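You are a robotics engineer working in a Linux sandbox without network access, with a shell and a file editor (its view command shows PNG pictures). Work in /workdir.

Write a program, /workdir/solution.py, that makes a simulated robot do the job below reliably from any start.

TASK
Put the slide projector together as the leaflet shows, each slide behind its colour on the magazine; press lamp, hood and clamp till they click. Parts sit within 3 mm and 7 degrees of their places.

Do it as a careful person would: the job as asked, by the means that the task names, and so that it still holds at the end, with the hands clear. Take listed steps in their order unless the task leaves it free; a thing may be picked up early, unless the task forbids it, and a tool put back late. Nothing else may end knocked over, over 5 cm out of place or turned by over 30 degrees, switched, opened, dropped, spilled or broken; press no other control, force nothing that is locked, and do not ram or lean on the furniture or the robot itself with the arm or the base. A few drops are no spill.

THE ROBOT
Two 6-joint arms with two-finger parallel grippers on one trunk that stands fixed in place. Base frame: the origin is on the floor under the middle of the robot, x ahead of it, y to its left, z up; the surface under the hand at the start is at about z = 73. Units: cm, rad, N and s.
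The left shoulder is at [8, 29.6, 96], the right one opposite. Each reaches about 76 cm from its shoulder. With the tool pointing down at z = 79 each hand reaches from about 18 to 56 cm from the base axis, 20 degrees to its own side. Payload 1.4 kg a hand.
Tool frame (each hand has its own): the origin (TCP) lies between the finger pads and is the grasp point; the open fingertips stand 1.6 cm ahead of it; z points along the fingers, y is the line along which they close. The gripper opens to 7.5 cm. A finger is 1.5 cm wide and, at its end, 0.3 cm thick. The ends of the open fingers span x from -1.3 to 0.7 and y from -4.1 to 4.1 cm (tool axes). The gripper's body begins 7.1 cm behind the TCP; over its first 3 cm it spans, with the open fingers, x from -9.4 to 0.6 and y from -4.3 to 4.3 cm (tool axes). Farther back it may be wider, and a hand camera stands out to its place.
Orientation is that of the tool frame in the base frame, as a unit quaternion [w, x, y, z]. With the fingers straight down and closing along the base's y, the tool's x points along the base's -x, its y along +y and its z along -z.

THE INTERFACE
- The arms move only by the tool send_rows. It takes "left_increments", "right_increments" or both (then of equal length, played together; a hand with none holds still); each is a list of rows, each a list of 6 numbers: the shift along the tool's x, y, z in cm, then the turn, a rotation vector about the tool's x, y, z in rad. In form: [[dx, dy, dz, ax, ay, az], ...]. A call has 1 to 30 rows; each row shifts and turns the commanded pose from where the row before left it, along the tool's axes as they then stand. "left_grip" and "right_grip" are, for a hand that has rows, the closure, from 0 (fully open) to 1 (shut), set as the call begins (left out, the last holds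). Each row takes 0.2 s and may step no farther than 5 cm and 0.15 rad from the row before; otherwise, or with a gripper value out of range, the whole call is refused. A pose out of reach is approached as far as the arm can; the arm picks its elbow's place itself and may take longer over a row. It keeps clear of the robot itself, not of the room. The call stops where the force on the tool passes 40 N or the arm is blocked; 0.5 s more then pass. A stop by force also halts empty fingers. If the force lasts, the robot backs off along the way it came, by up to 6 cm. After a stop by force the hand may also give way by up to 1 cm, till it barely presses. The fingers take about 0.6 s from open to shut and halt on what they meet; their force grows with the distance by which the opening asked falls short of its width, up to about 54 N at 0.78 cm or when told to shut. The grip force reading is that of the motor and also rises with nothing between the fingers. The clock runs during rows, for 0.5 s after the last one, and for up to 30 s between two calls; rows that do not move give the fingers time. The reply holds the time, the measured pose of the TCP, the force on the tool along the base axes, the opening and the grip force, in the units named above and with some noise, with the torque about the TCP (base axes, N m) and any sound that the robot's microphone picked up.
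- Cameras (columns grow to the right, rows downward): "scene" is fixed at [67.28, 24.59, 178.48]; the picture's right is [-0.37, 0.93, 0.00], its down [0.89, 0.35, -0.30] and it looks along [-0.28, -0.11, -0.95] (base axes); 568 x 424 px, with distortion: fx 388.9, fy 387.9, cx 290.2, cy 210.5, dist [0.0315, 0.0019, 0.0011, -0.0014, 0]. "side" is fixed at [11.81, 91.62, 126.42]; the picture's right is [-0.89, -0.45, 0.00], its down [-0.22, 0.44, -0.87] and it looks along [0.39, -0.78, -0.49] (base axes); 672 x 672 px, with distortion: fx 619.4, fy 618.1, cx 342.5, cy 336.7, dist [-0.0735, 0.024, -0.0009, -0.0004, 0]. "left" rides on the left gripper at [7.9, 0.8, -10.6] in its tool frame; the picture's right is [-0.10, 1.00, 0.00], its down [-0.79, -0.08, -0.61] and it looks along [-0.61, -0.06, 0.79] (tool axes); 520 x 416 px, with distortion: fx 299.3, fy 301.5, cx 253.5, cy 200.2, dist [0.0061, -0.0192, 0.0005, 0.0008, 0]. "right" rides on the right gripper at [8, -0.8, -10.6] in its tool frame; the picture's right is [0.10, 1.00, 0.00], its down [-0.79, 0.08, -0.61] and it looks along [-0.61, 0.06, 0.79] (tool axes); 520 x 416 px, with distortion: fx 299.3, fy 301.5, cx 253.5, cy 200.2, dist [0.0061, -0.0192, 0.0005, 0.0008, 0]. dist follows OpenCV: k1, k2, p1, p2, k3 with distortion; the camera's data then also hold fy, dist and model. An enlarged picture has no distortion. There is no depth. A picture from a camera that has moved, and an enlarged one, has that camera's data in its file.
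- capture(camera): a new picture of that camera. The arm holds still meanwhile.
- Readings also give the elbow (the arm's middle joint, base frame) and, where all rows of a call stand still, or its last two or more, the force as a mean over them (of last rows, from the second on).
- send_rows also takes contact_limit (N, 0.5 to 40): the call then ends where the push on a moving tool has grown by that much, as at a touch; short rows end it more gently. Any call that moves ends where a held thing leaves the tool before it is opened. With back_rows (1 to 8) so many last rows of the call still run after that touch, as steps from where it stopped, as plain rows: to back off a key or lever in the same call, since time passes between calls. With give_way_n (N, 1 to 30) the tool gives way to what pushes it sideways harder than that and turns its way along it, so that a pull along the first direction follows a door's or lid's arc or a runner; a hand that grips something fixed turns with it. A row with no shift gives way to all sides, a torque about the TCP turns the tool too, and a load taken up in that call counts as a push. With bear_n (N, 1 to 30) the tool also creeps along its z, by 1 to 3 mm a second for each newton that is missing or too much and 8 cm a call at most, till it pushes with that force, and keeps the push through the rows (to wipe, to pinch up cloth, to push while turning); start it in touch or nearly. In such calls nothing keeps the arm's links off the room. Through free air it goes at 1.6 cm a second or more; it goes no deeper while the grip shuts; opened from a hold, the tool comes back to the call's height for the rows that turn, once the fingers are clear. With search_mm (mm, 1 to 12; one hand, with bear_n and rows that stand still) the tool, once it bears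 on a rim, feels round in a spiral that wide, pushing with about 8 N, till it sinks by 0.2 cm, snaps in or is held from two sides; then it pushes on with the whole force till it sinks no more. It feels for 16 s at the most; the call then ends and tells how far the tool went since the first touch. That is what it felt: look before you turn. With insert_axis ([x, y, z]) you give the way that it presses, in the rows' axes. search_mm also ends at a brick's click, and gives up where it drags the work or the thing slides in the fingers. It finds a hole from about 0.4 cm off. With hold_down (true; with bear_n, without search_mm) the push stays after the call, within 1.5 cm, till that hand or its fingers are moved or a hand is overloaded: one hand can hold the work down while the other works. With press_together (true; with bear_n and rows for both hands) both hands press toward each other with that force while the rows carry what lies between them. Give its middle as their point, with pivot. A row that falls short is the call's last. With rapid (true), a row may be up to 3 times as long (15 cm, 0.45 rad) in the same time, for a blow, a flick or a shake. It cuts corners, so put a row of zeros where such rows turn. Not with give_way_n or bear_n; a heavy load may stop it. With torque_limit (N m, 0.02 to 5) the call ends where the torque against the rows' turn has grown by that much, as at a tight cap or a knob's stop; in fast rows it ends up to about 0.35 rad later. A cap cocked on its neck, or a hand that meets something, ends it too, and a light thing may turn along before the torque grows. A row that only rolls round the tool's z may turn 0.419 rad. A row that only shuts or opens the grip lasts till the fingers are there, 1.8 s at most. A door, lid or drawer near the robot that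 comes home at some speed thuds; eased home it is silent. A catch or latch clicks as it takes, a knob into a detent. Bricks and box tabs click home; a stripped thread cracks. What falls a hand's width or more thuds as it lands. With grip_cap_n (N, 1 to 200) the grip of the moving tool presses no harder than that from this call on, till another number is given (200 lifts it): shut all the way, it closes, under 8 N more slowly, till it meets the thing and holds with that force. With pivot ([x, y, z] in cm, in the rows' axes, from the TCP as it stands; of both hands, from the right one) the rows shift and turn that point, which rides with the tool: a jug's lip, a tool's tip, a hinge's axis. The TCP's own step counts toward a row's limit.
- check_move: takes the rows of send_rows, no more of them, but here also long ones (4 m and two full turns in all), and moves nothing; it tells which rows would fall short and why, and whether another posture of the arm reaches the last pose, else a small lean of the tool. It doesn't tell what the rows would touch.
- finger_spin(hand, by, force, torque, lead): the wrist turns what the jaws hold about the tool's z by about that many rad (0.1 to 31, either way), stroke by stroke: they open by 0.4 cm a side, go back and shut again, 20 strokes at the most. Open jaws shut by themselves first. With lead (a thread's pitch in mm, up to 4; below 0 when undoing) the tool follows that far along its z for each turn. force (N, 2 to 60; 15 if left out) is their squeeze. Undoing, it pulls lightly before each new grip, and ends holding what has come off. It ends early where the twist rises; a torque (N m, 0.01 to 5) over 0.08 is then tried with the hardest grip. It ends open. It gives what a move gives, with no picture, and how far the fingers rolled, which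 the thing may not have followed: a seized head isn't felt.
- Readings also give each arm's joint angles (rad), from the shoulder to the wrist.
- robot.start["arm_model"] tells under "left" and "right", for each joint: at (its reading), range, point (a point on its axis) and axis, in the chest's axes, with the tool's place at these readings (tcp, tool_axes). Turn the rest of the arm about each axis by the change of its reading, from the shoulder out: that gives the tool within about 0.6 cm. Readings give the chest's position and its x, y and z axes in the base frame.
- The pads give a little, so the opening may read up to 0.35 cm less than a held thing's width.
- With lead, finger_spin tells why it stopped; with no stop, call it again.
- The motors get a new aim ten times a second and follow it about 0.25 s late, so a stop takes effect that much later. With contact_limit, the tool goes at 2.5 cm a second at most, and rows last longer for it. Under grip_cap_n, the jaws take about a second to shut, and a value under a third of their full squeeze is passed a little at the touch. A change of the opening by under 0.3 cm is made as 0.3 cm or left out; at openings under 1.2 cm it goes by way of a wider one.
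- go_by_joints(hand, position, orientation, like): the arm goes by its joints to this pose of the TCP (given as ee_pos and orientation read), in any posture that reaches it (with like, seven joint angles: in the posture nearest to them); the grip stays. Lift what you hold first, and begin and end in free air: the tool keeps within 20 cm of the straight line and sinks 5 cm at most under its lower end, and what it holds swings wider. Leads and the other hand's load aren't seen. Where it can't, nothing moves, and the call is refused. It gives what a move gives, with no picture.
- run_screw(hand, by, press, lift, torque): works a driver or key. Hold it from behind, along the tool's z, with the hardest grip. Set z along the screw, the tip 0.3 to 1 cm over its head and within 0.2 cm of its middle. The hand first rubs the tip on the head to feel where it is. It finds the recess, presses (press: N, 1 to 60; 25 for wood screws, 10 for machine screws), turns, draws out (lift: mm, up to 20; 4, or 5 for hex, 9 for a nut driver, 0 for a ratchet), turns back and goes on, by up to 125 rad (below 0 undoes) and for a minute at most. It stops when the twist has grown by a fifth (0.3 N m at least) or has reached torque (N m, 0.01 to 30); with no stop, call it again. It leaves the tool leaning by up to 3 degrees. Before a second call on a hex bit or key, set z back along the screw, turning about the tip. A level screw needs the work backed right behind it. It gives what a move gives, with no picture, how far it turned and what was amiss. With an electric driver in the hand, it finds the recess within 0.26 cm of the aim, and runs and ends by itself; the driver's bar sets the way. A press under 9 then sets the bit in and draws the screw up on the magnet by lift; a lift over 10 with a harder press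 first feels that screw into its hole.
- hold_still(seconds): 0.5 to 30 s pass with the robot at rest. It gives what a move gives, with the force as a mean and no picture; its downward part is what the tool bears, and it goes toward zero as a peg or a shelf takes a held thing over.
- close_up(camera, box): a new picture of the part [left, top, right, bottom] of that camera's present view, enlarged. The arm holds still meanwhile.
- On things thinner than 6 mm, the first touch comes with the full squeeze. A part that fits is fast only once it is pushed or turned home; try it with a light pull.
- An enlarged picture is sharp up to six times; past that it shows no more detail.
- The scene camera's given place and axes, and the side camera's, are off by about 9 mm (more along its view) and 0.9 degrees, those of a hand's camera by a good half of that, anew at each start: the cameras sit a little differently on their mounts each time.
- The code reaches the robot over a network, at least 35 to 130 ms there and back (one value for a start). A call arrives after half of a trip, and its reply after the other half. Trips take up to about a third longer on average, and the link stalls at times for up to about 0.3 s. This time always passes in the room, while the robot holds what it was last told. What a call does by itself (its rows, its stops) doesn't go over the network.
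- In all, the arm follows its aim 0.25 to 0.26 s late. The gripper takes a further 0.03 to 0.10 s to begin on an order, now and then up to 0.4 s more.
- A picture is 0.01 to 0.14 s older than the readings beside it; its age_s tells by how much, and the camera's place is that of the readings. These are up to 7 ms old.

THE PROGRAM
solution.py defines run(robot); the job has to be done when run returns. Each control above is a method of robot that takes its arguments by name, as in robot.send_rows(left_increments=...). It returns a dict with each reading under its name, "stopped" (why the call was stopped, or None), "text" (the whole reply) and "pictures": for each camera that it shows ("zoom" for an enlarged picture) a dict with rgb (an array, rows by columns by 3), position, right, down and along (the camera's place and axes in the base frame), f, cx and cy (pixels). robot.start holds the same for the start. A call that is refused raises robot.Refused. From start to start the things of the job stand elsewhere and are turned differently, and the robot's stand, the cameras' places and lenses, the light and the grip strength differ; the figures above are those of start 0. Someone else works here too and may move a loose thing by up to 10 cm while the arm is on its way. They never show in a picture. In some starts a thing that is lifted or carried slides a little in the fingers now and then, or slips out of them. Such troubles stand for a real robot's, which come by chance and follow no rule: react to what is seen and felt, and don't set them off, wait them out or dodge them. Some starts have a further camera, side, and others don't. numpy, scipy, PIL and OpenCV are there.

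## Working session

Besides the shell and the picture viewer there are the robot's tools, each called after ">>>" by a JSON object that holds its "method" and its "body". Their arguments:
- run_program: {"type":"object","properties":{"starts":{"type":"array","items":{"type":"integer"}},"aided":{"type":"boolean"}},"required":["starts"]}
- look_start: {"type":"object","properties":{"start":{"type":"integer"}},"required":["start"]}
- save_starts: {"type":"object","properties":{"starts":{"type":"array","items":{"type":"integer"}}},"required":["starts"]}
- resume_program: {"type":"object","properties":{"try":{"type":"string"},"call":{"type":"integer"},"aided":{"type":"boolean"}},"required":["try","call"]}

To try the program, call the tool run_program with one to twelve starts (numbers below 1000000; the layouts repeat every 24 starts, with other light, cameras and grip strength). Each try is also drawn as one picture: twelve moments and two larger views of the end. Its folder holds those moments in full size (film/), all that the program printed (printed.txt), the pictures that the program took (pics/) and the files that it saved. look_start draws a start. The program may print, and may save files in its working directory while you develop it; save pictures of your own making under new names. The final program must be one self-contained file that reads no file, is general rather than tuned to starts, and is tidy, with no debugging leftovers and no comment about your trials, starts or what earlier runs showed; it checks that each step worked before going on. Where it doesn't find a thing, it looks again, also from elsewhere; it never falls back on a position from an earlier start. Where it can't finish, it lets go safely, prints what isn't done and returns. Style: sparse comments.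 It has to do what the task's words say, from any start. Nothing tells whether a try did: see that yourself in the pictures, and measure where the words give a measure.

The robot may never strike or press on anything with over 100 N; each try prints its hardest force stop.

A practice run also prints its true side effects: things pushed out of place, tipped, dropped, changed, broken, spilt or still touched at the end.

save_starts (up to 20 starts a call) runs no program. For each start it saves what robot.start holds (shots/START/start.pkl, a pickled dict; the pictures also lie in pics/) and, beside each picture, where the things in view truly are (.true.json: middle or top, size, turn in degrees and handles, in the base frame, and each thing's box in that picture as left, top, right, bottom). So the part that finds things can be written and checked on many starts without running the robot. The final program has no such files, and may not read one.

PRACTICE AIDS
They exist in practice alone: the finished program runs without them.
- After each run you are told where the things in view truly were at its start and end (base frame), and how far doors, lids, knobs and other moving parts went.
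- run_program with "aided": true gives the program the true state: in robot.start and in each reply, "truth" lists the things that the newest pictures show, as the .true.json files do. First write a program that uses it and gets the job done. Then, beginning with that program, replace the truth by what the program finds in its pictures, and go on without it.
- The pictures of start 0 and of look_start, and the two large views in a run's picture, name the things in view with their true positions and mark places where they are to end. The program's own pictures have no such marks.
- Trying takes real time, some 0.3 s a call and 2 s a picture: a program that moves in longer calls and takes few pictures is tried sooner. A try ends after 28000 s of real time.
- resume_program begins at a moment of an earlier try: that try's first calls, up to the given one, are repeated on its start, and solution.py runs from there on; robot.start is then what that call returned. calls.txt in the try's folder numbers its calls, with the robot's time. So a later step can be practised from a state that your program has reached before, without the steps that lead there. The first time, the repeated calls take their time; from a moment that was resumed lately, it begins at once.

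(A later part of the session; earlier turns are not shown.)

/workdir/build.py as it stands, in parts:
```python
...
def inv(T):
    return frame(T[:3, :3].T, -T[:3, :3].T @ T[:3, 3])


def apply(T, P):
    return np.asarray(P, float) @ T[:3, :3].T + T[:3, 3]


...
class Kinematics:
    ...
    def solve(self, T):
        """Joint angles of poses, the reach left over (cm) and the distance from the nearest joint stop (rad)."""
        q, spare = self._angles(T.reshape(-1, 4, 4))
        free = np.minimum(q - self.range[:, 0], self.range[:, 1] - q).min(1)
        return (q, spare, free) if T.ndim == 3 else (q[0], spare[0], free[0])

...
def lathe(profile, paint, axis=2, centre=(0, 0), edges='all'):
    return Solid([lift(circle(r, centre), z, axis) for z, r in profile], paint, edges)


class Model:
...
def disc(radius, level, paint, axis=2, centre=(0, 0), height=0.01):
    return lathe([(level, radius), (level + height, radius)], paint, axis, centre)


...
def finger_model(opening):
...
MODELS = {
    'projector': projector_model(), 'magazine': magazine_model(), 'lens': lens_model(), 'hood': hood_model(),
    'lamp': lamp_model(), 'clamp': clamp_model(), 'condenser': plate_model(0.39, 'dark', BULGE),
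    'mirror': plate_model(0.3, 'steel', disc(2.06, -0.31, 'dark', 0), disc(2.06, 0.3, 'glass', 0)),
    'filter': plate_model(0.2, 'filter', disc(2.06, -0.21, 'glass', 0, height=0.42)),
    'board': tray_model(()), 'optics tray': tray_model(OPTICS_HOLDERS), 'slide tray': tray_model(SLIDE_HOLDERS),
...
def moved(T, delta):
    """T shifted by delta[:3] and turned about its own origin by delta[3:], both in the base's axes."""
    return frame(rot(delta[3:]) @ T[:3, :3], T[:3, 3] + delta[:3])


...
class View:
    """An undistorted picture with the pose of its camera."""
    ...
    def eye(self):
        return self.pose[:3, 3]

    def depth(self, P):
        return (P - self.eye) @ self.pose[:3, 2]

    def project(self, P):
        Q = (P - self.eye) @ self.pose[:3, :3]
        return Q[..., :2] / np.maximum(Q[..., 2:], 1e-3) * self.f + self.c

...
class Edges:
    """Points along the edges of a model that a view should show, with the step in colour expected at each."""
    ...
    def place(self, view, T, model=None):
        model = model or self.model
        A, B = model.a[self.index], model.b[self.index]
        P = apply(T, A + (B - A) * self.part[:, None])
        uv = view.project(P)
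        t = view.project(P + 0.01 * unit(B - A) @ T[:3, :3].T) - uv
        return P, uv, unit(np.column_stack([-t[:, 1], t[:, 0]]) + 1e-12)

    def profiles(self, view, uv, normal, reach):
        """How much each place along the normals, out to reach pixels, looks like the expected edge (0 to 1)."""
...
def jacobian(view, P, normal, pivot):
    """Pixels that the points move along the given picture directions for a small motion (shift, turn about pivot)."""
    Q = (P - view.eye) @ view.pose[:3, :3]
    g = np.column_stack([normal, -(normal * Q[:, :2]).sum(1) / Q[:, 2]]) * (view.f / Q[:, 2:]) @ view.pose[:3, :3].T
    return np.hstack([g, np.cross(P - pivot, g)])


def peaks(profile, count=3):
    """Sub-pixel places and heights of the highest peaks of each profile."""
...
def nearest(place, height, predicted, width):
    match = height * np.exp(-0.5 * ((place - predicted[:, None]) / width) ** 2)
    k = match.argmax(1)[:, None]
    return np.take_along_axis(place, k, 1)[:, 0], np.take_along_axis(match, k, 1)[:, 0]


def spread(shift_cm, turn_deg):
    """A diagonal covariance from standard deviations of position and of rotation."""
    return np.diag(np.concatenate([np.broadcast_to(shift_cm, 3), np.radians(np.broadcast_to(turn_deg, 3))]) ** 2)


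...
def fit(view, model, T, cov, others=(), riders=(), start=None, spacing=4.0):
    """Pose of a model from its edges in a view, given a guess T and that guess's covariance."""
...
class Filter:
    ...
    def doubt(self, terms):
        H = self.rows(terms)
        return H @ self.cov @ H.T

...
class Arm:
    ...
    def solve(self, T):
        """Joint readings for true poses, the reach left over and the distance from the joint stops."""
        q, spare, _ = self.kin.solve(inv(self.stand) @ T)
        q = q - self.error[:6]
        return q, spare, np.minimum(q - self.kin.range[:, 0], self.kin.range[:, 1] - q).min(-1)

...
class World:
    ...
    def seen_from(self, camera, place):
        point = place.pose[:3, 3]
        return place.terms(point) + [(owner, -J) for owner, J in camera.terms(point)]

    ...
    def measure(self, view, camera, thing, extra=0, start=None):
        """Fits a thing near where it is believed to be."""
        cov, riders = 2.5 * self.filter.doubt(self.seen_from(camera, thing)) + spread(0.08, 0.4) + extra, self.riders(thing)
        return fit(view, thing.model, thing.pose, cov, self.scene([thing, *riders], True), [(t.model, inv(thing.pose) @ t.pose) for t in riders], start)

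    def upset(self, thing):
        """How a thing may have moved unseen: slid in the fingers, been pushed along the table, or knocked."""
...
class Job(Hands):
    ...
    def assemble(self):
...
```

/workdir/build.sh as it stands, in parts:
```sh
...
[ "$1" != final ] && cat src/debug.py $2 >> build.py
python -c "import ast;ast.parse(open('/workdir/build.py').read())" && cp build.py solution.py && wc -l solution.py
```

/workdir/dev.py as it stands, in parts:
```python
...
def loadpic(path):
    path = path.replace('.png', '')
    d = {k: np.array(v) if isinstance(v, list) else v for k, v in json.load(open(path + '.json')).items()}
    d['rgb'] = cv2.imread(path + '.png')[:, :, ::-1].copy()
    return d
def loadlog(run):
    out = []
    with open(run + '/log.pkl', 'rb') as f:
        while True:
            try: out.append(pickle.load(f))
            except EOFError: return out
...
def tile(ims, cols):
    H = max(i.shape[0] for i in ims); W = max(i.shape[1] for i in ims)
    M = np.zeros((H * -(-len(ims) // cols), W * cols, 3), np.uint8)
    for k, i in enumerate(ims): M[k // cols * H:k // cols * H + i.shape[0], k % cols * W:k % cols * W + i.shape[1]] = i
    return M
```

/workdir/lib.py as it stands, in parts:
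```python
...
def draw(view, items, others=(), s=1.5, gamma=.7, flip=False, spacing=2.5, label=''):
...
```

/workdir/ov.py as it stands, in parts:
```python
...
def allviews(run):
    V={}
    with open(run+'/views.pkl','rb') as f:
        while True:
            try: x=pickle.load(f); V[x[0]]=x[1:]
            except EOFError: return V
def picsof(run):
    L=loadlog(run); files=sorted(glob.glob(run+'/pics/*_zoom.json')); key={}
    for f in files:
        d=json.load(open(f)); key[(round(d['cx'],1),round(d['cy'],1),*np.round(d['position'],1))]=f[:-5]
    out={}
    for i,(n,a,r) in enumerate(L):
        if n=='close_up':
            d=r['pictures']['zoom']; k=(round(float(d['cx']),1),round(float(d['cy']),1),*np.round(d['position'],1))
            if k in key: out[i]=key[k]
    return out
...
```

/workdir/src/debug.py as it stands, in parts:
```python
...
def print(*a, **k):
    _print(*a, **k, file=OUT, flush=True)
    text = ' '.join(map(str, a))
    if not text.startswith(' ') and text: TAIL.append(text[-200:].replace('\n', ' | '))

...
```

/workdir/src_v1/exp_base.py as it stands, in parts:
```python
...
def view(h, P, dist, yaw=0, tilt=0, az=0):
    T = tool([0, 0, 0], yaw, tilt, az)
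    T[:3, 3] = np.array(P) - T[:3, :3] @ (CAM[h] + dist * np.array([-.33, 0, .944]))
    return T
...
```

```bash
cd /workdir && awk '/tilts 0>62/{f=1} f' runs/019_start2/trace.txt | head -82 | cut -c1-200
```

```text
  plan_place L g=0 w=2.13 cost=0.99 skew=0 tilts 0>62  0.3s
  set_in (call 53)
    #54 t=129.0 l n=23 [49.96, 5.39, 90.05] F[0.6, 0.1, -0.3] op=2.13/26.3 
  post_witness (call 54)
    #55 t=133.9 r n=21 [24.33, -5.56, 103.24] F[-0.4, 0.9, 0.1] op=7.49/0.0 
    @56 r   projector 0.62/900/c1 d=0.11,0.2;   optics tr 0.63/160/c0 d=0.05,0.1;   hood 0.81/42/c0 d=0.02,0.1;  *lamp 0.59/110/c9 d=0.80,3.8
    @57 l   projector 0.57/784/c2 d=0.20,0.6;   slide tra 0.47/116/c1 d=0.11,0.2;   magazine 0.59/137/c2 d=0.14,0.1;  *lamp 0.77/130/c2 d=0.03,0.2
    #58 t=136.7 l n=6 [50.26, 5.75, 84.74] F[-1.8, -0.1, 0.6] op=2.13/26.1 
    #59 t=140.4 l n=15 [50.12, 5.67, 83.45] F[-0.1, 1.1, 0.1] op=2.13/26.1 
    @60 r   projector 0.61/895/c0 d=0.04,0.1;   optics tr 0.55/129/c1 d=0.01,0.0;  *lamp 0.73/86/c1 d=0.09,0.1
    @61 l   projector 0.65/602/c1 d=0.06,0.2;   slide tra!! 0.40/37/c0 d=0.00,0.0;   magazine 0.66/59/c0 d=0.04,0.1;  *lamp 0.69/125/c0 d=0.39,4.4
    #62 t=144.9 l n=16 [49.97, 5.52, 83.28] F[1.6, 0.6, -0.8] op=2.13/26.3 
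    #63 t=148.3 l n=14 [49.99, 5.63, 83.39] F[-0.7, 0.1, -0.8] op=2.13/26.6 
    #64 t=151.8 l n=14 [50.07, 5.61, 83.49] F[-1.1, 0.2, -0.1] op=2.13/26.0 
    #65 t=155.6 l n=16 [50.66, 5.16, 82.97] F[0.4, -0.3, 2.0] op=2.13/25.9 
    feel left [ 0.71 -0.38  1.38]
    #66 t=159.8 l n=18 [50.09, 5.56, 83.43] F[0.6, 0.6, 0.7] op=2.13/26.7 
    @67 r   projector 0.60/900/c0 d=0.01,0.0;   optics tr 0.55/127/c1 d=0.01,0.0;  *lamp 0.73/90/c7 d=0.40,3.7
    @68 l   projector 0.65/543/c1 d=0.07,0.3;   magazine 0.68/47/c0 d=0.03,0.1;  *lamp 0.67/141/c1 d=0.02,0.2
    #69 t=164.3 l n=16 [50.1, 5.58, 83.42] F[-0.3, 0.1, -0.4] op=2.13/26.2 
    #70 t=168.2 l n=16 [50.05, 5.54, 82.67] F[-3.6, 2.8, 4.3] op=2.13/26.5 
    feel left [-0.04 -0.01  1.24]
    #71 t=172.2 l n=17 [50.21, 5.56, 83.42] F[-0.4, 0.1, 0.6] op=2.13/26.8 
    @72 r   projector 0.61/894/c0 d=0.01,0.0;   optics tr 0.55/129/c1 d=0.00,0.0;  *lamp 0.75/90/c0 d=0.06,0.2
    @73 l   projector 0.65/600/c0 d=0.01,0.1;   magazine 0.69/56/c0 d=0.02,0.1;  *lamp 0.69/133/c0 d=0.37,4.2
    #74 t=176.7 l n=16 [50.16, 5.56, 83.39] F[0.1, -1.2, -0.7] op=2.13/26.3 
    #75 t=180.3 l n=15 [50.75, 5.17, 82.95] F[-1.3, 0.3, 3.6] op=2.13/25.9 
    feel left [ 0.7  -0.32  1.36]
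    #76 t=184.6 l n=18 [49.82, 5.49, 83.38] F[0.5, 0.5, 0.4] op=2.13/26.1 
    @77 r   projector 0.60/882/c0 d=0.01,0.0;   optics tr 0.54/126/c1 d=0.01,0.0;  *lamp 0.72/99/c6 d=0.38,3.3
    @78 l   projector 0.63/534/c1 d=0.06,0.2;   magazine 0.70/46/c0 d=0.01,0.0;  *lamp 0.64/131/c1 d=0.03,0.4
    #79 t=189.0 l n=16 [50.45, 5.08, 82.92] F[-1.0, -1.2, 2.0] op=2.13/26.3 
    feel left [ 0.58 -0.47  1.4 ]
    #80 t=193.3 l n=18 [50.1, 5.53, 83.53] F[1.2, -0.4, -1.9] op=2.13/26.0 
    @81 r   projector 0.60/900/c0 d=0.01,0.0;   optics tr 0.55/128/c1 d=0.00,0.0;  *lamp 0.74/89/c0 d=0.07,0.3
    @82 l   projector 0.64/600/c0 d=0.02,0.1;   magazine 0.70/56/c0 d=0.01,0.0;  *lamp 0.69/138/c0 d=0.28,3.4
    #83 t=197.7 l n=16 [50.04, 5.66, 83.48] F[0.8, 0.3, 0.1] op=2.13/26.8 
    #84 t=201.5 l n=16 [50.6, 5.41, 82.94] F[-0.1, 0.4, 2.1] op=2.13/25.9 
    feel left [ 0.71 -0.23  1.36]
    #85 t=205.8 l n=18 [50.09, 5.47, 83.54] F[-0.3, 0.5, -0.7] op=2.13/26.7 
    @86 r   projector 0.60/890/c0 d=0.00,0.0;   optics tr 0.55/126/c1 d=0.00,0.0;  *lamp 0.71/103/c4 d=0.37,2.7
    @87 l   projector 0.63/519/c1 d=0.05,0.2;   magazine 0.68/42/c0 d=0.00,0.0;  *lamp 0.70/137/c0 d=0.31,3.3
    #88 t=209.8 l n=14 [49.93, 5.44, 83.35] F[2.2, -0.9, -0.8] op=2.13/25.8 
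    #89 t=213.4 l n=14 [50.0, 5.37, 83.46] F[0.1, 1.1, 0.1] op=2.13/26.1 
    #90 t=217.2 l n=16 [50.63, 5.1, 82.93] F[-1.0, 0.8, 2.3] op=2.13/26.7 
    feel left [ 0.73 -0.31  1.37]
    #91 t=221.5 l n=18 [50.13, 5.81, 83.44] F[-0.2, -0.3, -0.1] op=2.13/26.2 
    @92 r   projector 0.60/900/c0 d=0.01,0.0;   optics tr 0.55/130/c1 d=0.00,0.0;  *lamp 0.72/99/c4 d=0.33,2.5
    @93 l   projector 0.64/501/c1 d=0.10,0.2;   magazine 0.68/45/c0 d=0.01,0.0;  *lamp 0.66/137/c1 d=0.03,0.3
    #94 t=226.0 l n=16 [50.9, 5.5, 82.9] F[-0.5, 0.7, 3.5] op=2.13/26.6 
    feel left [ 0.81 -0.32  1.42]
    #95 t=230.2 l n=18 [50.02, 5.37, 83.53] F[0.8, -0.2, 0.0] op=2.13/26.2 
    @96 r   projector 0.61/893/c0 d=0.01,0.0;   optics tr 0.55/126/c1 d=0.00,0.0;  *lamp 0.74/100/c1 d=0.08,0.7
    @97 l   projector 0.66/571/c0 d=0.05,0.1;   magazine 0.72/51/c0 d=0.00,0.0;  *lamp 0.65/136/c1 d=0.02,0.3
    #98 t=234.3 l n=14 [49.93, 5.31, 83.44] F[0.6, -0.3, -0.3] op=2.13/26.5 
    #99 t=238.1 l n=16 [50.5, 5.0, 82.91] F[-1.2, 0.0, 2.2] op=2.13/26.2 
    feel left [ 0.69 -0.32  1.39]
    #100 t=242.3 l n=18 [49.93, 5.79, 83.5] F[1.0, -0.5, -0.3] op=2.13/26.2 
    @101 r   projector 0.61/895/c0 d=0.01,0.0;   optics tr 0.54/132/c1 d=0.00,0.0;  *lamp 0.74/92/c0 d=0.06,0.4
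    @102 l   projector 0.62/576/c0 d=0.03,0.0;   magazine 0.72/49/c0 d=0.02,0.0;  *lamp 0.69/140/c0 d=0.35,3.8
the lamp cannot be set down as it lies in the fingers
    #103 t=243.8 l n=1 [49.95, 5.86, 83.46] F[-0.6, -0.2, -0.2] op=2.13/25.9 
    #104 t=246.2 l n=9 [49.93, 5.89, 90.23] F[0.5, 0.4, -1.8] op=2.13/26.4 
    #105 t=250.1 l n=16 [43.75, 32.78, 90.01] F[-2.9, -0.1, -0.3] op=2.13/26.1 
    #106 t=255.0 r n=21 [13.48, -55.66, 101.95] F[-0.3, -1.0, 0.3] op=7.49/0.1 
  stock @111
  *slide tra 0.73/463/c1 d=0.10,0.1
  *optics tr 0.72/399/c1 d=0.08,0.1
  *projector 0.46/900/c1 d=0.02,0.0
found condenser 2[50.2 -9.6 78.2] missing []
    @112 l   optics tr 0.80/203/c1 d=0.17,0.2;   hood 0.68/126/c0 d=0.02,0.2;   condenser 0.64/69/c0 d=0.09,0.5;  *lamp 0.71/135/c1 d=0.04,0.3
  plan_place L g=0 w=2.13 cost=1.10 skew=0 tilts 0>66  0.3s
  set_in (call 112)
    #113 t=263.3 l n=17 [49.18, 4.72, 91.19] F[0.4, -0.6, -0.5] op=2.13/25.7 
  post_witness (call 113)
    #114 t=268.2 r n=21 [33.35, -17.52, 103.34] F[-0.3, -0.1, -0.3] op=7.49/0.0 
    @115 r   projector 0.57/900/c1 d=0.27,0.3;   hood 0.80/293/c1 d=0.08,0.1;   optics tr 0.85/93/c1 d=0.04,0.1;  *lamp 0.65/73/c1 d=0.49,3.9
    @116 l   projector? 0.40/147/c4 d=0.00,0.0;  *lamp 0.72/125/c2 d=0.19,0.7
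    #117 t=270.8 l n=6 [48.94, 4.43, 85.08] F[-0.4, 1.0, -0.1] op=2.13/26.2 
    #118 t=274.6 l n=16 [48.91, 4.46, 83.78] F[0.0, 0.4, 0.6] op=2.13/26.3 
    @119 r   projector 0.61/737/c0 d=0.01,0.0;  *lamp 0.73/62/c1 d=0.04,0.6
    @120 l   projector 0.62/576/c1 d=0.10,0.2;  *lamp 0.73/132/c1 d=0.01,0.2
```

```bash
cd /workdir && export OMP_NUM_THREADS=1 OPENBLAS_NUM_THREADS=1 && S=1.3 python ov.py runs/019_start2 2 60 61 67 68 && python -c "
import cv2; print(cv2.imread('v/a.png').shape)"
```

```text
(1084, 1352, 3)
```

View /workdir/v/a.png

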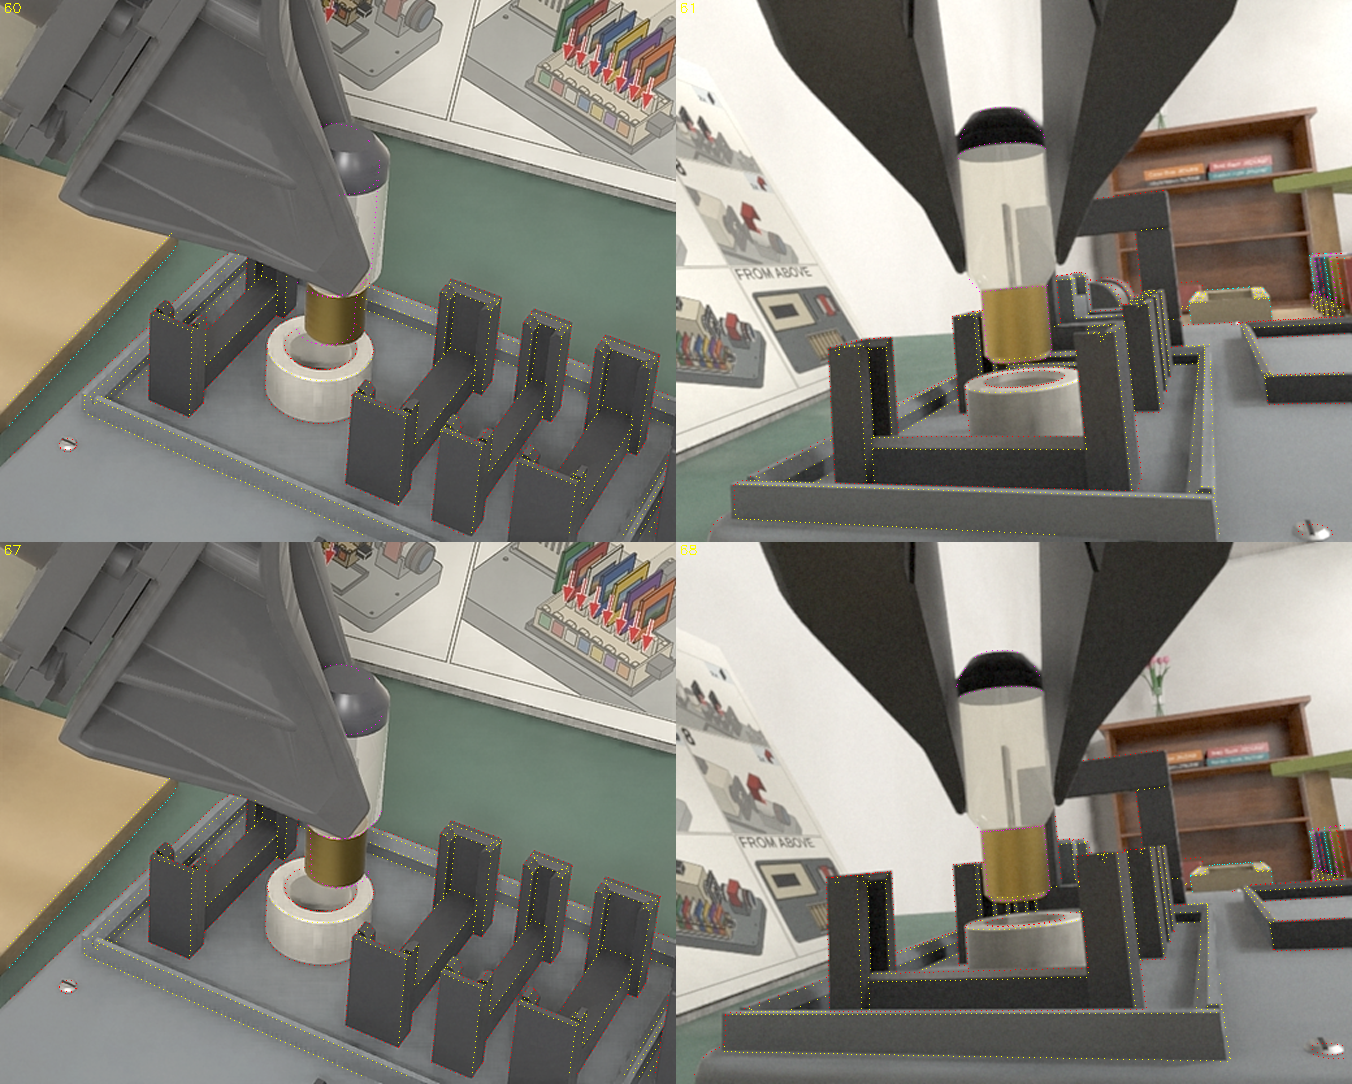

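```bash
cd /workdir && cat lib.py && wc -l ba.py m_parts.py && cat ba.py && sed -n 1,40p m_parts.py
```

```text
from dev import *
for _f in ('shape', 'models', 'see', 'find', 'world', 'plan', 'act', 'job'):
    exec(compile(open(f'/workdir/src/{_f}.py').read(), f'/workdir/src/{_f}.py', 'exec'))
def getview(path, T=None):
    p = loadpic(path); return View(p, camT(p) if T is None else T)
def draw(view, items, others=(), s=1.5, gamma=.7, flip=False, spacing=2.5, label=''):
    im = cv2.resize((255 * (view.rgb[:, :, ::-1] / 255.) ** gamma).astype(np.uint8), None, fx=s, fy=s, interpolation=cv2.INTER_CUBIC)
    for k, (m, T) in enumerate(items):
        e = Edges(view, m, T, list(others) + [x for j, x in enumerate(items) if j != k], spacing, 6000, 1.0)
        uv = ((e.place(view, T)[1] + .5) * s - .5).round().astype(int)
        im[uv[:, 1], uv[:, 0]] = np.where(e.weight[:, None] > .5, [(0, 0, 255), (255, 0, 255), (255, 255, 0)][k % 3], (0, 255, 255))
    if flip: im = im[::-1, ::-1].copy()
    cv2.putText(im, label, (3, 12), 0, .45, (0, 255, 255), 1)
    return im
def camcov(view, T, s=1., a=3.):
    tcp = view.eye + 13 * view.pose[:3, 2]; A = carry(tcp, T[:3, 3]); return A @ spread(s, a) @ A.T
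def Y(d): return turn(EZ, np.radians(d))
def rundir(s): return f'/workdir/runs/{"009" if s < 12 else "010"}_start{s}'
def mosaic(s):
    d = rundir(s) + '/pics/'
    wide = loadpic(d + '004_scene') if os.path.exists(d + '004_scene.png') else loadpic(sorted(glob.glob(d + '*_scene.png'))[1])
    tiles = [p for p in map(loadpic, sorted(glob.glob(d + '*_zoom.png'))) if p['position'][2] > 130]
    return View(stitch(wide, tiles), camT(wide))
def truth(s): return loadlog(rundir(s))[0][2]['truth']
def tpose(r,h):
    q=r[h+'_orientation']; return frame(Rot.from_quat([q[1],q[2],q[3],q[0]]).as_matrix(),r[h+'_ee_pos'])
def startof(s): return pickle.load(open(f'/workdir/shots/{s}/start.pkl','rb'))
  34 ba.py
  24 m_parts.py
  58 total
from lib import *
def bundle(build, p, views, poses, others, free, iters=6, widths=(4,3,2.5,2,1.5,1.2,1.0), psig=.3, verbose=True, spacing=3., damp=(.3, .3, .3, 100, 100, 100.), priors=None):
    """views: list of View, poses: list of T. Fits params in `free` + one pose per view."""
    p = dict(p); p0 = dict(p); n = len(free)
    for it in range(iters):
        M = build(p); Ms = [build({**p, k: p[k] + .01}) for k in free]
        width = widths[min(it, len(widths) - 1)]
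        data = []
        for v, T, o in zip(views, poses, others):
            e = Edges(v, M, T, o(T) if callable(o) else o, spacing, 2500)
            P, uv, nm = e.place(v, T); c = T[:3, 3]
            J = jacobian(v, P, nm, c)
            Jp = np.stack([((e.place(v, T, m)[1] - uv) * nm).sum(1) / .01 for m in Ms], 1)
            pl, h = peaks(e.profiles(v, uv, nm, int(3 * width + 2)), 4)
            data.append((np.hstack([Jp, J]), pl, h, e.weight, c))
        x = np.zeros(n + 6 * len(views))
        for sub in range(5):
            H = np.diag(np.concatenate([np.full(n, 1 / psig ** 2), np.tile(damp, len(views))])); g = np.zeros(len(x))
            g[:n] = [(p0[k] - p[k]) / psig ** 2 for k in free]
            sup = []
            for i, (J, pl, h, w, c) in enumerate(data):
                ix = np.r_[0:n, n + 6 * i:n + 6 * i + 6]
                f, t = nearest(pl, h, J @ x[ix], width)
                ww = w * t / width ** 2 * .3
                if priors: jx=ix[n:]; H[np.ix_(jx,jx)]+=priors[i][1]; g[jx]-=priors[i][1]@difference(poses[i],priors[i][0])
                H[np.ix_(ix, ix)] += (J.T * ww) @ J; g[ix] += (J.T * ww) @ f
                sup.append(w @ nearest(pl, h, J @ x[ix], 1.3)[1] / w.sum())
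            x = np.linalg.solve(H, g)
        for k, d in zip(free, x): p[k] += d
        for i in range(len(views)): poses[i] = moved(poses[i], x[n + 6 * i:n + 6 * i + 6])
        if verbose: print(it, width, 'support', np.round(np.mean(sup), 3), np.round(np.min(sup), 2))
    sd = np.sqrt(np.diag(np.linalg.inv(H)))[:n]
    print(', '.join(f'{k}={p[k]:.3f}' + ('?' if s > .02 else '') for k, s in zip(free, sd)))
    return p, poses
from ba import *
R='runs/008_start2/pics/'
tab=[(TABLE,shift(50,0,73))]
TR=shift(33.6,-32,73)@Y(-94)@shift(0,10.7,0); TL=shift(33.2,24.4,73)@Y(-89)@shift(0,10.7,0)
trays=[(tray_model(P_TRAY,'right'),TR),(tray_model(P_TRAY,'left'),TL)]
out={}
def do(name,build,p,T0,names,show,extra=(.1,1),fixed=(),paths=None,**k):
    views=[getview(R+f'{n}_zoom') for n in names]
    M=build(p); oth=lambda T:[(m,T@inv(T0)@t) for m,t in tab+(trays if 'tray' not in name else [])]
    rs=[fit(v,M,T0,(camcov(v,T0) if v.eye[2]<130 else spread([1.5,1.5,.5],1))+spread(*extra),oth(T0)) for v in views]; poses=[r.pose for r in rs]
    print(name,[round(r.support,2) for r in rs])
    for rep in range(2):
        p,poses=bundle(build,p,views,poses,[oth]*len(views),[k for k in p if k not in fixed],iters=6,widths=(6,4,3,2.5,2,1.5) if rep==0 else (3,2,1.5),verbose=False)
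        M=build(p); rs=[fit(v,M,T,spread(.3,1.),oth(T)) for v,T in zip(views,poses)]; poses=[r.pose for r in rs]
    print([round(r.support,2) for r in rs])
    out[name]=(p,dict(zip(names,poses)))
    return [draw(views[i],[(M,poses[i])],oth(poses[i]),s=.9,flip=True,spacing=3,gamma=.85) for i in show]
if __name__=='__main__':
  ims=[]
  ims+=do('hood',hood_model,P_HOOD,shift(57.6,25.6,73.8),['097','101','107','008'],[0,1,2],fixed=('b',))
  ims+=do('lamp',lamp_model,P_LAMP,shift(30,4.7,74.1)@Y(180)@turn(EY,np.pi/2)@shift(0,0,-3),['136','141','009'],[0,1],extra=(.5,10),fixed=('r',))
  ims+=do('cond',plate_model,dict(t=.4,a=2.5,r=2.0),shift(39.4,22.8,76.3)@Y(-172),['111','116','121'],[0,2])
  ims+=[draw(getview(R+n+'_zoom'),trays,tab,s=.9,flip=True) for n in ('012','077','081','086','141')]
  cv2.imwrite('v/a.png',tile(ims,4))
```

```bash
cd /workdir && export OMP_NUM_THREADS=1 OPENBLAS_NUM_THREADS=1 && cat > zoomov.py <<'E'
# zoomov.py RUN thing cols n... : enlarged crops around a thing with its believed outline
from ov import *
run,name=sys.argv[1:3]; V=allviews(run); P=picsof(run); ims=[]; W=int(os.environ.get('W',420))
for n in map(int,sys.argv[4:]):
    pose,things,arms=V[n]; p=loadpic(P[n]); view=View(p,pose); M=MODELS[name.rstrip(' 12')]
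    c=apply(things[name],M.centre); r=float(os.environ.get('R',1.15))*M.radius*view.f/view.depth(c); uv=view.project(c); k=W/2/r
    rgb=cv2.warpAffine(p['rgb'],np.array([[k,0,W/2-k*uv[0]],[0,k,W/2-k*uv[1]]]),(W,W),flags=cv2.INTER_CUBIC)
    v=View(dict(rgb=rgb,f=view.f*k,cx=W/2+k*(view.c[0]-uv[0]),cy=W/2+k*(view.c[1]-uv[1])),pose)
    items=[(M,things[name])]+[(MODELS[q.rstrip(' 12')],T) for q,T in things.items() if q not in('leaflet',name)]
    ims.append(draw(v,[] if os.environ.get('RAW') else items,[(finger_model(round(o,2)),T) for T,o in arms],1,flip=True,spacing=5,label=str(n)))
cv2.imwrite('v/a.png',tile(ims,int(sys.argv[3])))
E
W=520 python zoomov.py runs/019_start2 lamp 3 57 60 61 67 68 73
```

```text
(no output)
```

View /workdir/v/a.png

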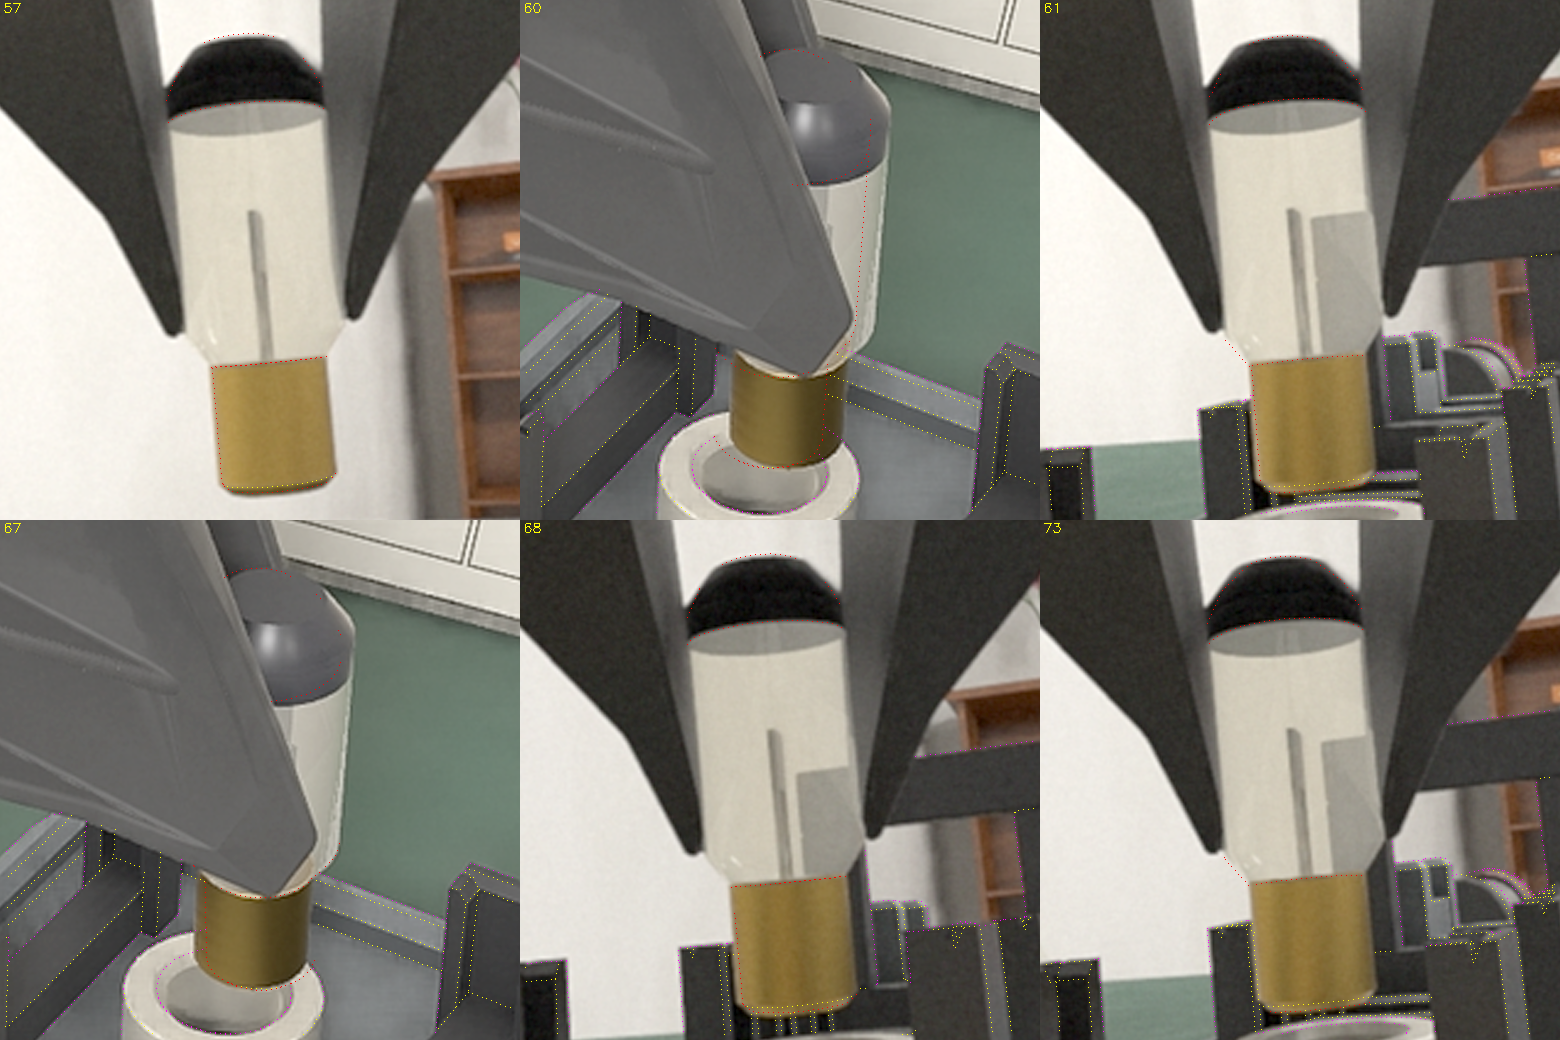

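```bash
cd /workdir && export OMP_NUM_THREADS=1 OPENBLAS_NUM_THREADS=1 && ls runs/019_start2 runs/019_start2/pics | head -30 && cat dev.py | head -50
```

```text
runs/019_start2:
calls.txt
film
film.png
log.pkl
pics
printed.txt
solution.py
stock111.jpg
stock111.pkl
stock204.jpg
stock204.pkl
stock353.jpg
stock353.pkl
stock374.jpg
stock374.pkl
stock395.jpg
stock395.pkl
stock416.jpg
stock416.pkl
stock437.jpg
stock437.pkl
stock458.jpg
stock458.pkl
stock479.jpg
stock479.pkl
stock500.jpg
stock500.pkl
stock521.jpg
stock521.pkl
import sys, json, pickle, glob, os
sys.path.insert(0, '/workdir/src')
import numpy as np, cv2
np.set_printoptions(precision=3, suppress=True, linewidth=170)
from kin import *
def loadpic(path):
    path = path.replace('.png', '')
    d = {k: np.array(v) if isinstance(v, list) else v for k, v in json.load(open(path + '.json')).items()}
    d['rgb'] = cv2.imread(path + '.png')[:, :, ::-1].copy()
    return d
def loadlog(run):
    out = []
    with open(run + '/log.pkl', 'rb') as f:
        while True:
            try: out.append(pickle.load(f))
            except EOFError: return out
def camT(p): return frame(Rot.from_matrix(np.stack([p['right'], p['down'], p['along']], 1)).as_matrix(), p['position'])
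def pproj(p, P, T=None):
    Q = apply(inv(camT(p) if T is None else T), P)
    return Q[..., :2] / Q[..., 2:] * p['f'] + [p['cx'], p['cy']]
def rect(p, F, u0, u1, v0, v1, s=50, T=None, gamma=.7, grid=1):
    U, V = np.meshgrid(np.arange(u0, u1, 1 / s), np.arange(v1, v0, -1 / s))
    px = pproj(p, apply(F, np.stack([U, V, 0 * U], -1)), T).astype(np.float32)
    im = cv2.remap(p['rgb'], px[..., 0], px[..., 1], cv2.INTER_CUBIC)[:, :, ::-1]
    im = (255 * (im / 255.) ** gamma).astype(np.uint8).copy()
    for u in np.arange(np.ceil(u0), u1, grid):
        for v in np.arange(np.ceil(v0), v1, grid):
            cv2.drawMarker(im, (int(round((u - u0) * s)), int(round((v1 - v) * s))), (0, 255, 255) if u and v else (0, 0, 255), cv2.MARKER_CROSS, 5)
        cv2.putText(im, '%d' % u, (int((u - u0) * s) - 5, 12), 0, .4, (255, 0, 255))
    for v in np.arange(np.ceil(v0), v1, grid): cv2.putText(im, '%d' % v, (2, int((v1 - v) * s) + 4), 0, .4, (255, 0, 255))
    return im
def tile(ims, cols):
    H = max(i.shape[0] for i in ims); W = max(i.shape[1] for i in ims)
    M = np.zeros((H * -(-len(ims) // cols), W * cols, 3), np.uint8)
    for k, i in enumerate(ims): M[k // cols * H:k // cols * H + i.shape[0], k % cols * W:k % cols * W + i.shape[1]] = i
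    return M
```

```bash
cd /workdir && ls runs/019_start2/pics | grep png | head -20 | tr '\n' ' '; ls runs/019_start2/pics | wc -l; du -sh runs/019_start2 runs; df -h /workdir | tail -1; head -14 runs/019_start2/calls.txt | cut -c1-150; python - <<'E'
from dev import *
L=loadlog('runs/019_start2')
for i in range(14): print(i,L[i][0],list(L[i][2]['pictures']))
E
```

```text
000_left.png 000_right.png 000_scene.png 000_side.png 004_scene.png 005_zoom.png 006_zoom.png 007_zoom.png 008_zoom.png 009_zoom.png 010_zoom.png 011_zoom.png 015_zoom.png 017_zoom.png 020_zoom.png 021_zoom.png 024_zoom.png 026_zoom.png 029_zoom.png 032_zoom.png 580
85M	runs/019_start2
604M	runs
/dev/vda        252G  2.5G   79G   4% /
1 5.1 s send_rows
2 8.5 s send_rows
3 8.6 s capture
4 8.8 s close_up
5 8.9 s close_up
6 9.0 s close_up
7 9.2 s close_up
8 9.3 s close_up
9 9.4 s close_up
10 17.8 s close_up
11 23.0 s send_rows
12 23.1 s close_up
13 26.7 s send_rows
14 26.8 s close_up
0 start ['scene', 'right', 'left', 'side']
1 send_rows []
2 send_rows []
3 capture ['scene']
4 close_up ['zoom']
5 close_up ['zoom']
6 close_up ['zoom']
7 close_up ['zoom']
8 close_up ['zoom']
9 close_up ['zoom']
10 close_up ['zoom']
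11 send_rows []
12 close_up ['zoom']
13 send_rows []
```

```bash
cd /workdir && export OMP_NUM_THREADS=1 OPENBLAS_NUM_THREADS=1 && cat > replay.py <<'E'
# replay(run, n, current=False): runs the run's own solution.py (or the current build) on its recorded replies, stops before call n+1; returns (namespace, job)
import sys, os, glob, pickle, tempfile
from dev import loadlog, loadpic
import numpy as np
class Stop(BaseException): pass
class Replay:
    class Refused(Exception): pass
    def __init__(self, run, n):
        self.L, self.n, self.i = loadlog(run), n, 0
        files = sorted((f for f in glob.glob(run + '/pics/*.png') if not os.path.basename(f).startswith('000_')), key=lambda f: int(os.path.basename(f).split('_')[0]))
        self.files = dict(zip([i for i, x in enumerate(self.L) if x[0] in ('capture', 'close_up')], files))
        self.start = self.L[0][2]
        for c, p in self.start['pictures'].items(): p['rgb'] = loadpic(f'{run}/pics/000_{c}')['rgb']
    def __getattr__(self, name):
        def call(**k):
            self.i += 1
            if self.i > self.n or self.i >= len(self.L): raise Stop()
            n, a, r = self.L[self.i]
            if n != name: print('DIVERGED at', self.i, n, name); raise Stop()
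            for p in r['pictures'].values(): p['rgb'] = loadpic(self.files[self.i])['rgb']
            return r
        return call
def replay(run, n, current=False, patch=None):
    run = os.path.abspath(run); src = open('/workdir/build.py' if current else run + '/solution.py').read()
    os.makedirs('/tmp/rp', exist_ok=True); here = os.getcwd(); os.chdir('/tmp/rp')
    ns = {'__name__': 'sol'}; exec(compile(src, 'sol', 'exec'), ns); ns['REPLAY'] = True
    if patch: patch(ns)
    ns['LOG'] = ns['Logged'](Replay(run, n)); job = ns['Job'](ns['LOG'])
    try: job.assemble()
    except Stop: pass
    except (ns['Stuck'], ns['Trouble']) as e: print('ended', e)
    finally: os.chdir(here)
    return ns, job
E
cat > r1.py <<'E'
from replay import *
from dev import *
def patch(ns):
    W=ns['World']; plain=W.confirm
    def confirm(self,view,camera,thing,suspect=False):
        if suspect and ns['LOG'].n>=56:
            r=self.measure(view,camera,thing); wide,A=self.upset(thing),ns['both'](thing.parent.pose); o=self.measure(view,camera,thing,A@wide@A.T)
            d=lambda f: ns['difference'](f.pose,thing.pose)*[1,1,1,57,57,57]
            print(ns['LOG'].n,'sd',np.sqrt(self.filter.doubt(self.seen_from(camera,thing)).diagonal())*[1,1,1,57,57,57]); print('  narrow',round(r.support,2),r.count,d(r),'\n  wide',round(o.support,2),o.count,d(o))
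        return plain(self,view,camera,thing,suspect)
    W.confirm=confirm
ns,job=replay('runs/019_start2',74,patch=patch)
E
time python r1.py
```

```text
56 sd [0.21 0.2  0.23 0.83 0.6  1.22]
  narrow 0.59 110 [-0.22 -0.65  0.3  -3.59 -0.51 -0.65] 
  wide 0.6 113 [-0.18 -0.64  0.26 -3.84 -0.2  -0.34]
57 sd [0.02 0.04 0.02 0.28 0.22 1.16]
  narrow 0.77 130 [-0.01  0.09 -0.    0.54 -0.16 -0.15] 
  wide 0.8 118 [-0.05  0.24 -0.03  2.85  0.38 -0.28]
60 sd [0.14 0.1  0.17 0.27 0.35 1.15]
  narrow 0.73 86 [-0.03  0.01  0.11 -0.15  0.17  0.3 ] 
  wide 0.75 86 [-0.08 -0.01  0.15 -0.1   0.32  0.6 ]
61 sd [0.02 0.03 0.01 0.21 0.17 1.13]
  narrow 0.63 135 [-0.05  0.05  0.    0.28  0.22 -0.23] 
  wide 0.69 125 [-0.11  0.38 -0.04  4.19  1.07 -0.54]
67 sd [0.15 0.14 0.17 0.94 0.49 1.78]
  narrow 0.73 90 [ 0.02 -0.38  0.22 -3.84 -0.59 -0.39] 
  wide 0.73 97 [-0.02 -0.4   0.25 -4.04 -0.56  0.5 ]
68 sd [0.02 0.03 0.02 0.3  0.25 1.69]
  narrow 0.67 141 [-0.03  0.06  0.01  0.5   0.2  -0.37] 
  wide 0.68 136 [-0.08  0.28 -0.03  3.11  0.84 -0.41]
72 sd [0.13 0.11 0.14 0.31 0.34 1.66]
  narrow 0.75 90 [-0.03 -0.02  0.08  0.01  0.14  0.57] 
  wide 0.75 91 [-0.08 -0.05  0.12  0.03  0.18  0.79]
73 sd [0.02 0.03 0.01 0.22 0.18 1.61]
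  narrow 0.63 146 [-0.03  0.01  0.03  0.28  0.3  -0.56] 
  wide 0.69 133 [-0.11  0.35 -0.02  3.98  1.09 -0.66]
real	0m22.021s
user	0m21.567s
sys	0m0.472s
```

```bash
cd /workdir && export OMP_NUM_THREADS=1 OPENBLAS_NUM_THREADS=1 && python - <<'E'
from ed import *
s=open('ov.py').read()
a=s.index('def picsof'); b=s.index("if __name__")
s=s[:a]+'''def picsof(run):
    L=loadlog(run); files=sorted((f for f in glob.glob(run+'/pics/*.png') if not os.path.basename(f).startswith('000_')),key=lambda f:int(os.path.basename(f).split('_')[0]))
    return dict(zip([i for i,x in enumerate(L) if x[0] in('capture','close_up')],[f[:-4] for f in files]))
'''+s[b:]
open('ov.py','w').write(s)
E
cat ed.py
cat > mb.py <<'E'
# multi-view model fit: groups of views that share one pose of the thing relative to the projector
from ov import *
def groupfit(build,p,name,groups,free=None,ref='projector',iters=8,verbose=True):
    G=[]
    for run,ns in groups:
        V=allviews(run); P=picsof(run); g=[]
        for n in ns:
            pose,things,arms=V[n]; view=View(loadpic(P[n]),pose)
            oth=[(MODELS[k.rstrip(' 12')],T) for k,T in things.items() if k not in('leaflet',name,ref)]+[(finger_model(round(o,2)),T) for T,o in arms]
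            r=fit(view,MODELS[ref],things[ref],spread(.15,.3),oth+[(MODELS[name.rstrip(' 12')],things[name])])
            C=inv(r.pose); view.pose=C@pose
            g.append((view,[(m,C@T) for m,T in oth]+[(MODELS[ref],np.eye(4))]))
            if n==ns[0]: T0=inv(things[ref])@things[name]
        G.append([g,T0])
    free=free or list(p); p=dict(p); p0=dict(p); n=len(free)
    for it,width in enumerate([5,4,3,2.5,2,1.5,1.3,1.2][:iters]):
        M=build(p); Ms=[build({**p,k:p[k]+.01}) for k in free]; data=[]
        for i,(g,T) in enumerate(G):
            for v,o in g:
                e=Edges(v,M,T,o,3,2500); P,uv,nm=e.place(v,T)
                Jp=np.stack([((e.place(v,T,m)[1]-uv)*nm).sum(1)/.01 for m in Ms],1)
                data.append((i,np.hstack([Jp,jacobian(v,P,nm,T[:3,3])]),*peaks(e.profiles(v,uv,nm,int(3*width+2)),4),e.weight))
        x=np.zeros(n+6*len(G))
        for sub in range(5):
            H=np.diag(np.concatenate([np.full(n,1/.15**2),np.tile([3,3,3,300,300,300.],len(G))])); gv=np.zeros(len(x)); gv[:n]=[(p0[k]-p[k])/.15**2 for k in free]; sup=[]
            for i,J,pl,h,w in data:
                ix=np.r_[0:n,n+6*i:n+6*i+6]; f,t=nearest(pl,h,J@x[ix],width); ww=w*t/width**2*.3
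                H[np.ix_(ix,ix)]+=(J.T*ww)@J; gv[ix]+=(J.T*ww)@f; sup.append(w@nearest(pl,h,J@x[ix],1.3)[1]/w.sum())
            x=np.linalg.solve(H,gv)
        for k,d in zip(free,x): p[k]+=d
        for i in range(len(G)): G[i][1]=moved(G[i][1],x[n+6*i:n+6*i+6])
    sd=np.sqrt(np.diag(np.linalg.inv(H)))[:n]
    print(np.round(sup,2)); print(', '.join(f'{k}={p[k]:.3f}'+('?' if s>.02 else '') for k,s in zip(free,sd)))
    if verbose:
        for g,T in G: print('  at',T[:3,3],'up',T[:3,2])
    return p,G
E
cat > m_lamp.py <<'E'
from mb import *
def build(p):
    return Model([lathe([(0,p['r0']),(p['z0'],p['r1']),(p['z1'],p['r1'])],'brass'),
      lathe([(p['z1'],p['r2']),(p['z2'],1.1),(p['z3'],1.1)],'bulb',edges='outline'),
      lathe([(p['z3'],p['r3']),(p['z4'],p['r3']),(p['z5'],p['r5']),(p['z6'],p['r6'])],'dark',edges='outline'),disc(p['r3']+.002,p['z3'],'dark')])
p=dict(r0=.68,z0=.08,r1=.76,z1=1.62,r2=.79,z2=2.03,z3=4.94,r3=1.1,z4=5.25,z5=5.68,r5=.88,z6=6.,r6=.55)
A,B='runs/019_start2','runs/019_start15'
gs=[(A,[60,61]),(A,[72,73]),(A,[119,120]),(B,[60,61]),(B,[72,73]),(B,[85,87,89])]
p,G=groupfit(build,p,'lamp',gs)
E
python m_lamp.py
```

```text
def sub(path, old, new, count=1):
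    s=open(path).read()
    assert old in s, (path, old[:60])
    open(path,'w').write(s.replace(old,new) if count==0 else s.replace(old,new,count))
def cut(path, a, b, new):
    s=open(path).read(); i=s.index(a); j=s.index(b,i) if b else len(s)
    open(path,'w').write(s[:i]+new+s[j:])
[0.72 0.75 0.74 0.76 0.76 0.76 0.62 0.75 0.65 0.74 0.6  0.67 0.68]
r0=0.616?, z0=0.151, r1=0.801, z1=1.689, r2=0.823, z2=2.077?, z3=5.024, r3=1.090, z4=5.340?, z5=5.660?, r5=0.916?, z6=5.985?, r6=0.685?
  at [-8.082  4.079  4.885] up [0.01  0.002 1.   ]
  at [-8.04   4.249  4.807] up [ 0.011 -0.001  1.   ]
  at [-8.086  4.044  4.807] up [ 0.004 -0.013  1.   ]
  at [-8.173  3.975  4.703] up [ 0.018 -0.027  0.999]
  at [-8.138  4.088  4.801] up [-0.006 -0.002  1.   ]
  at [-8.053  4.028  3.11 ] up [-0.006 -0.002  1.   ]
```

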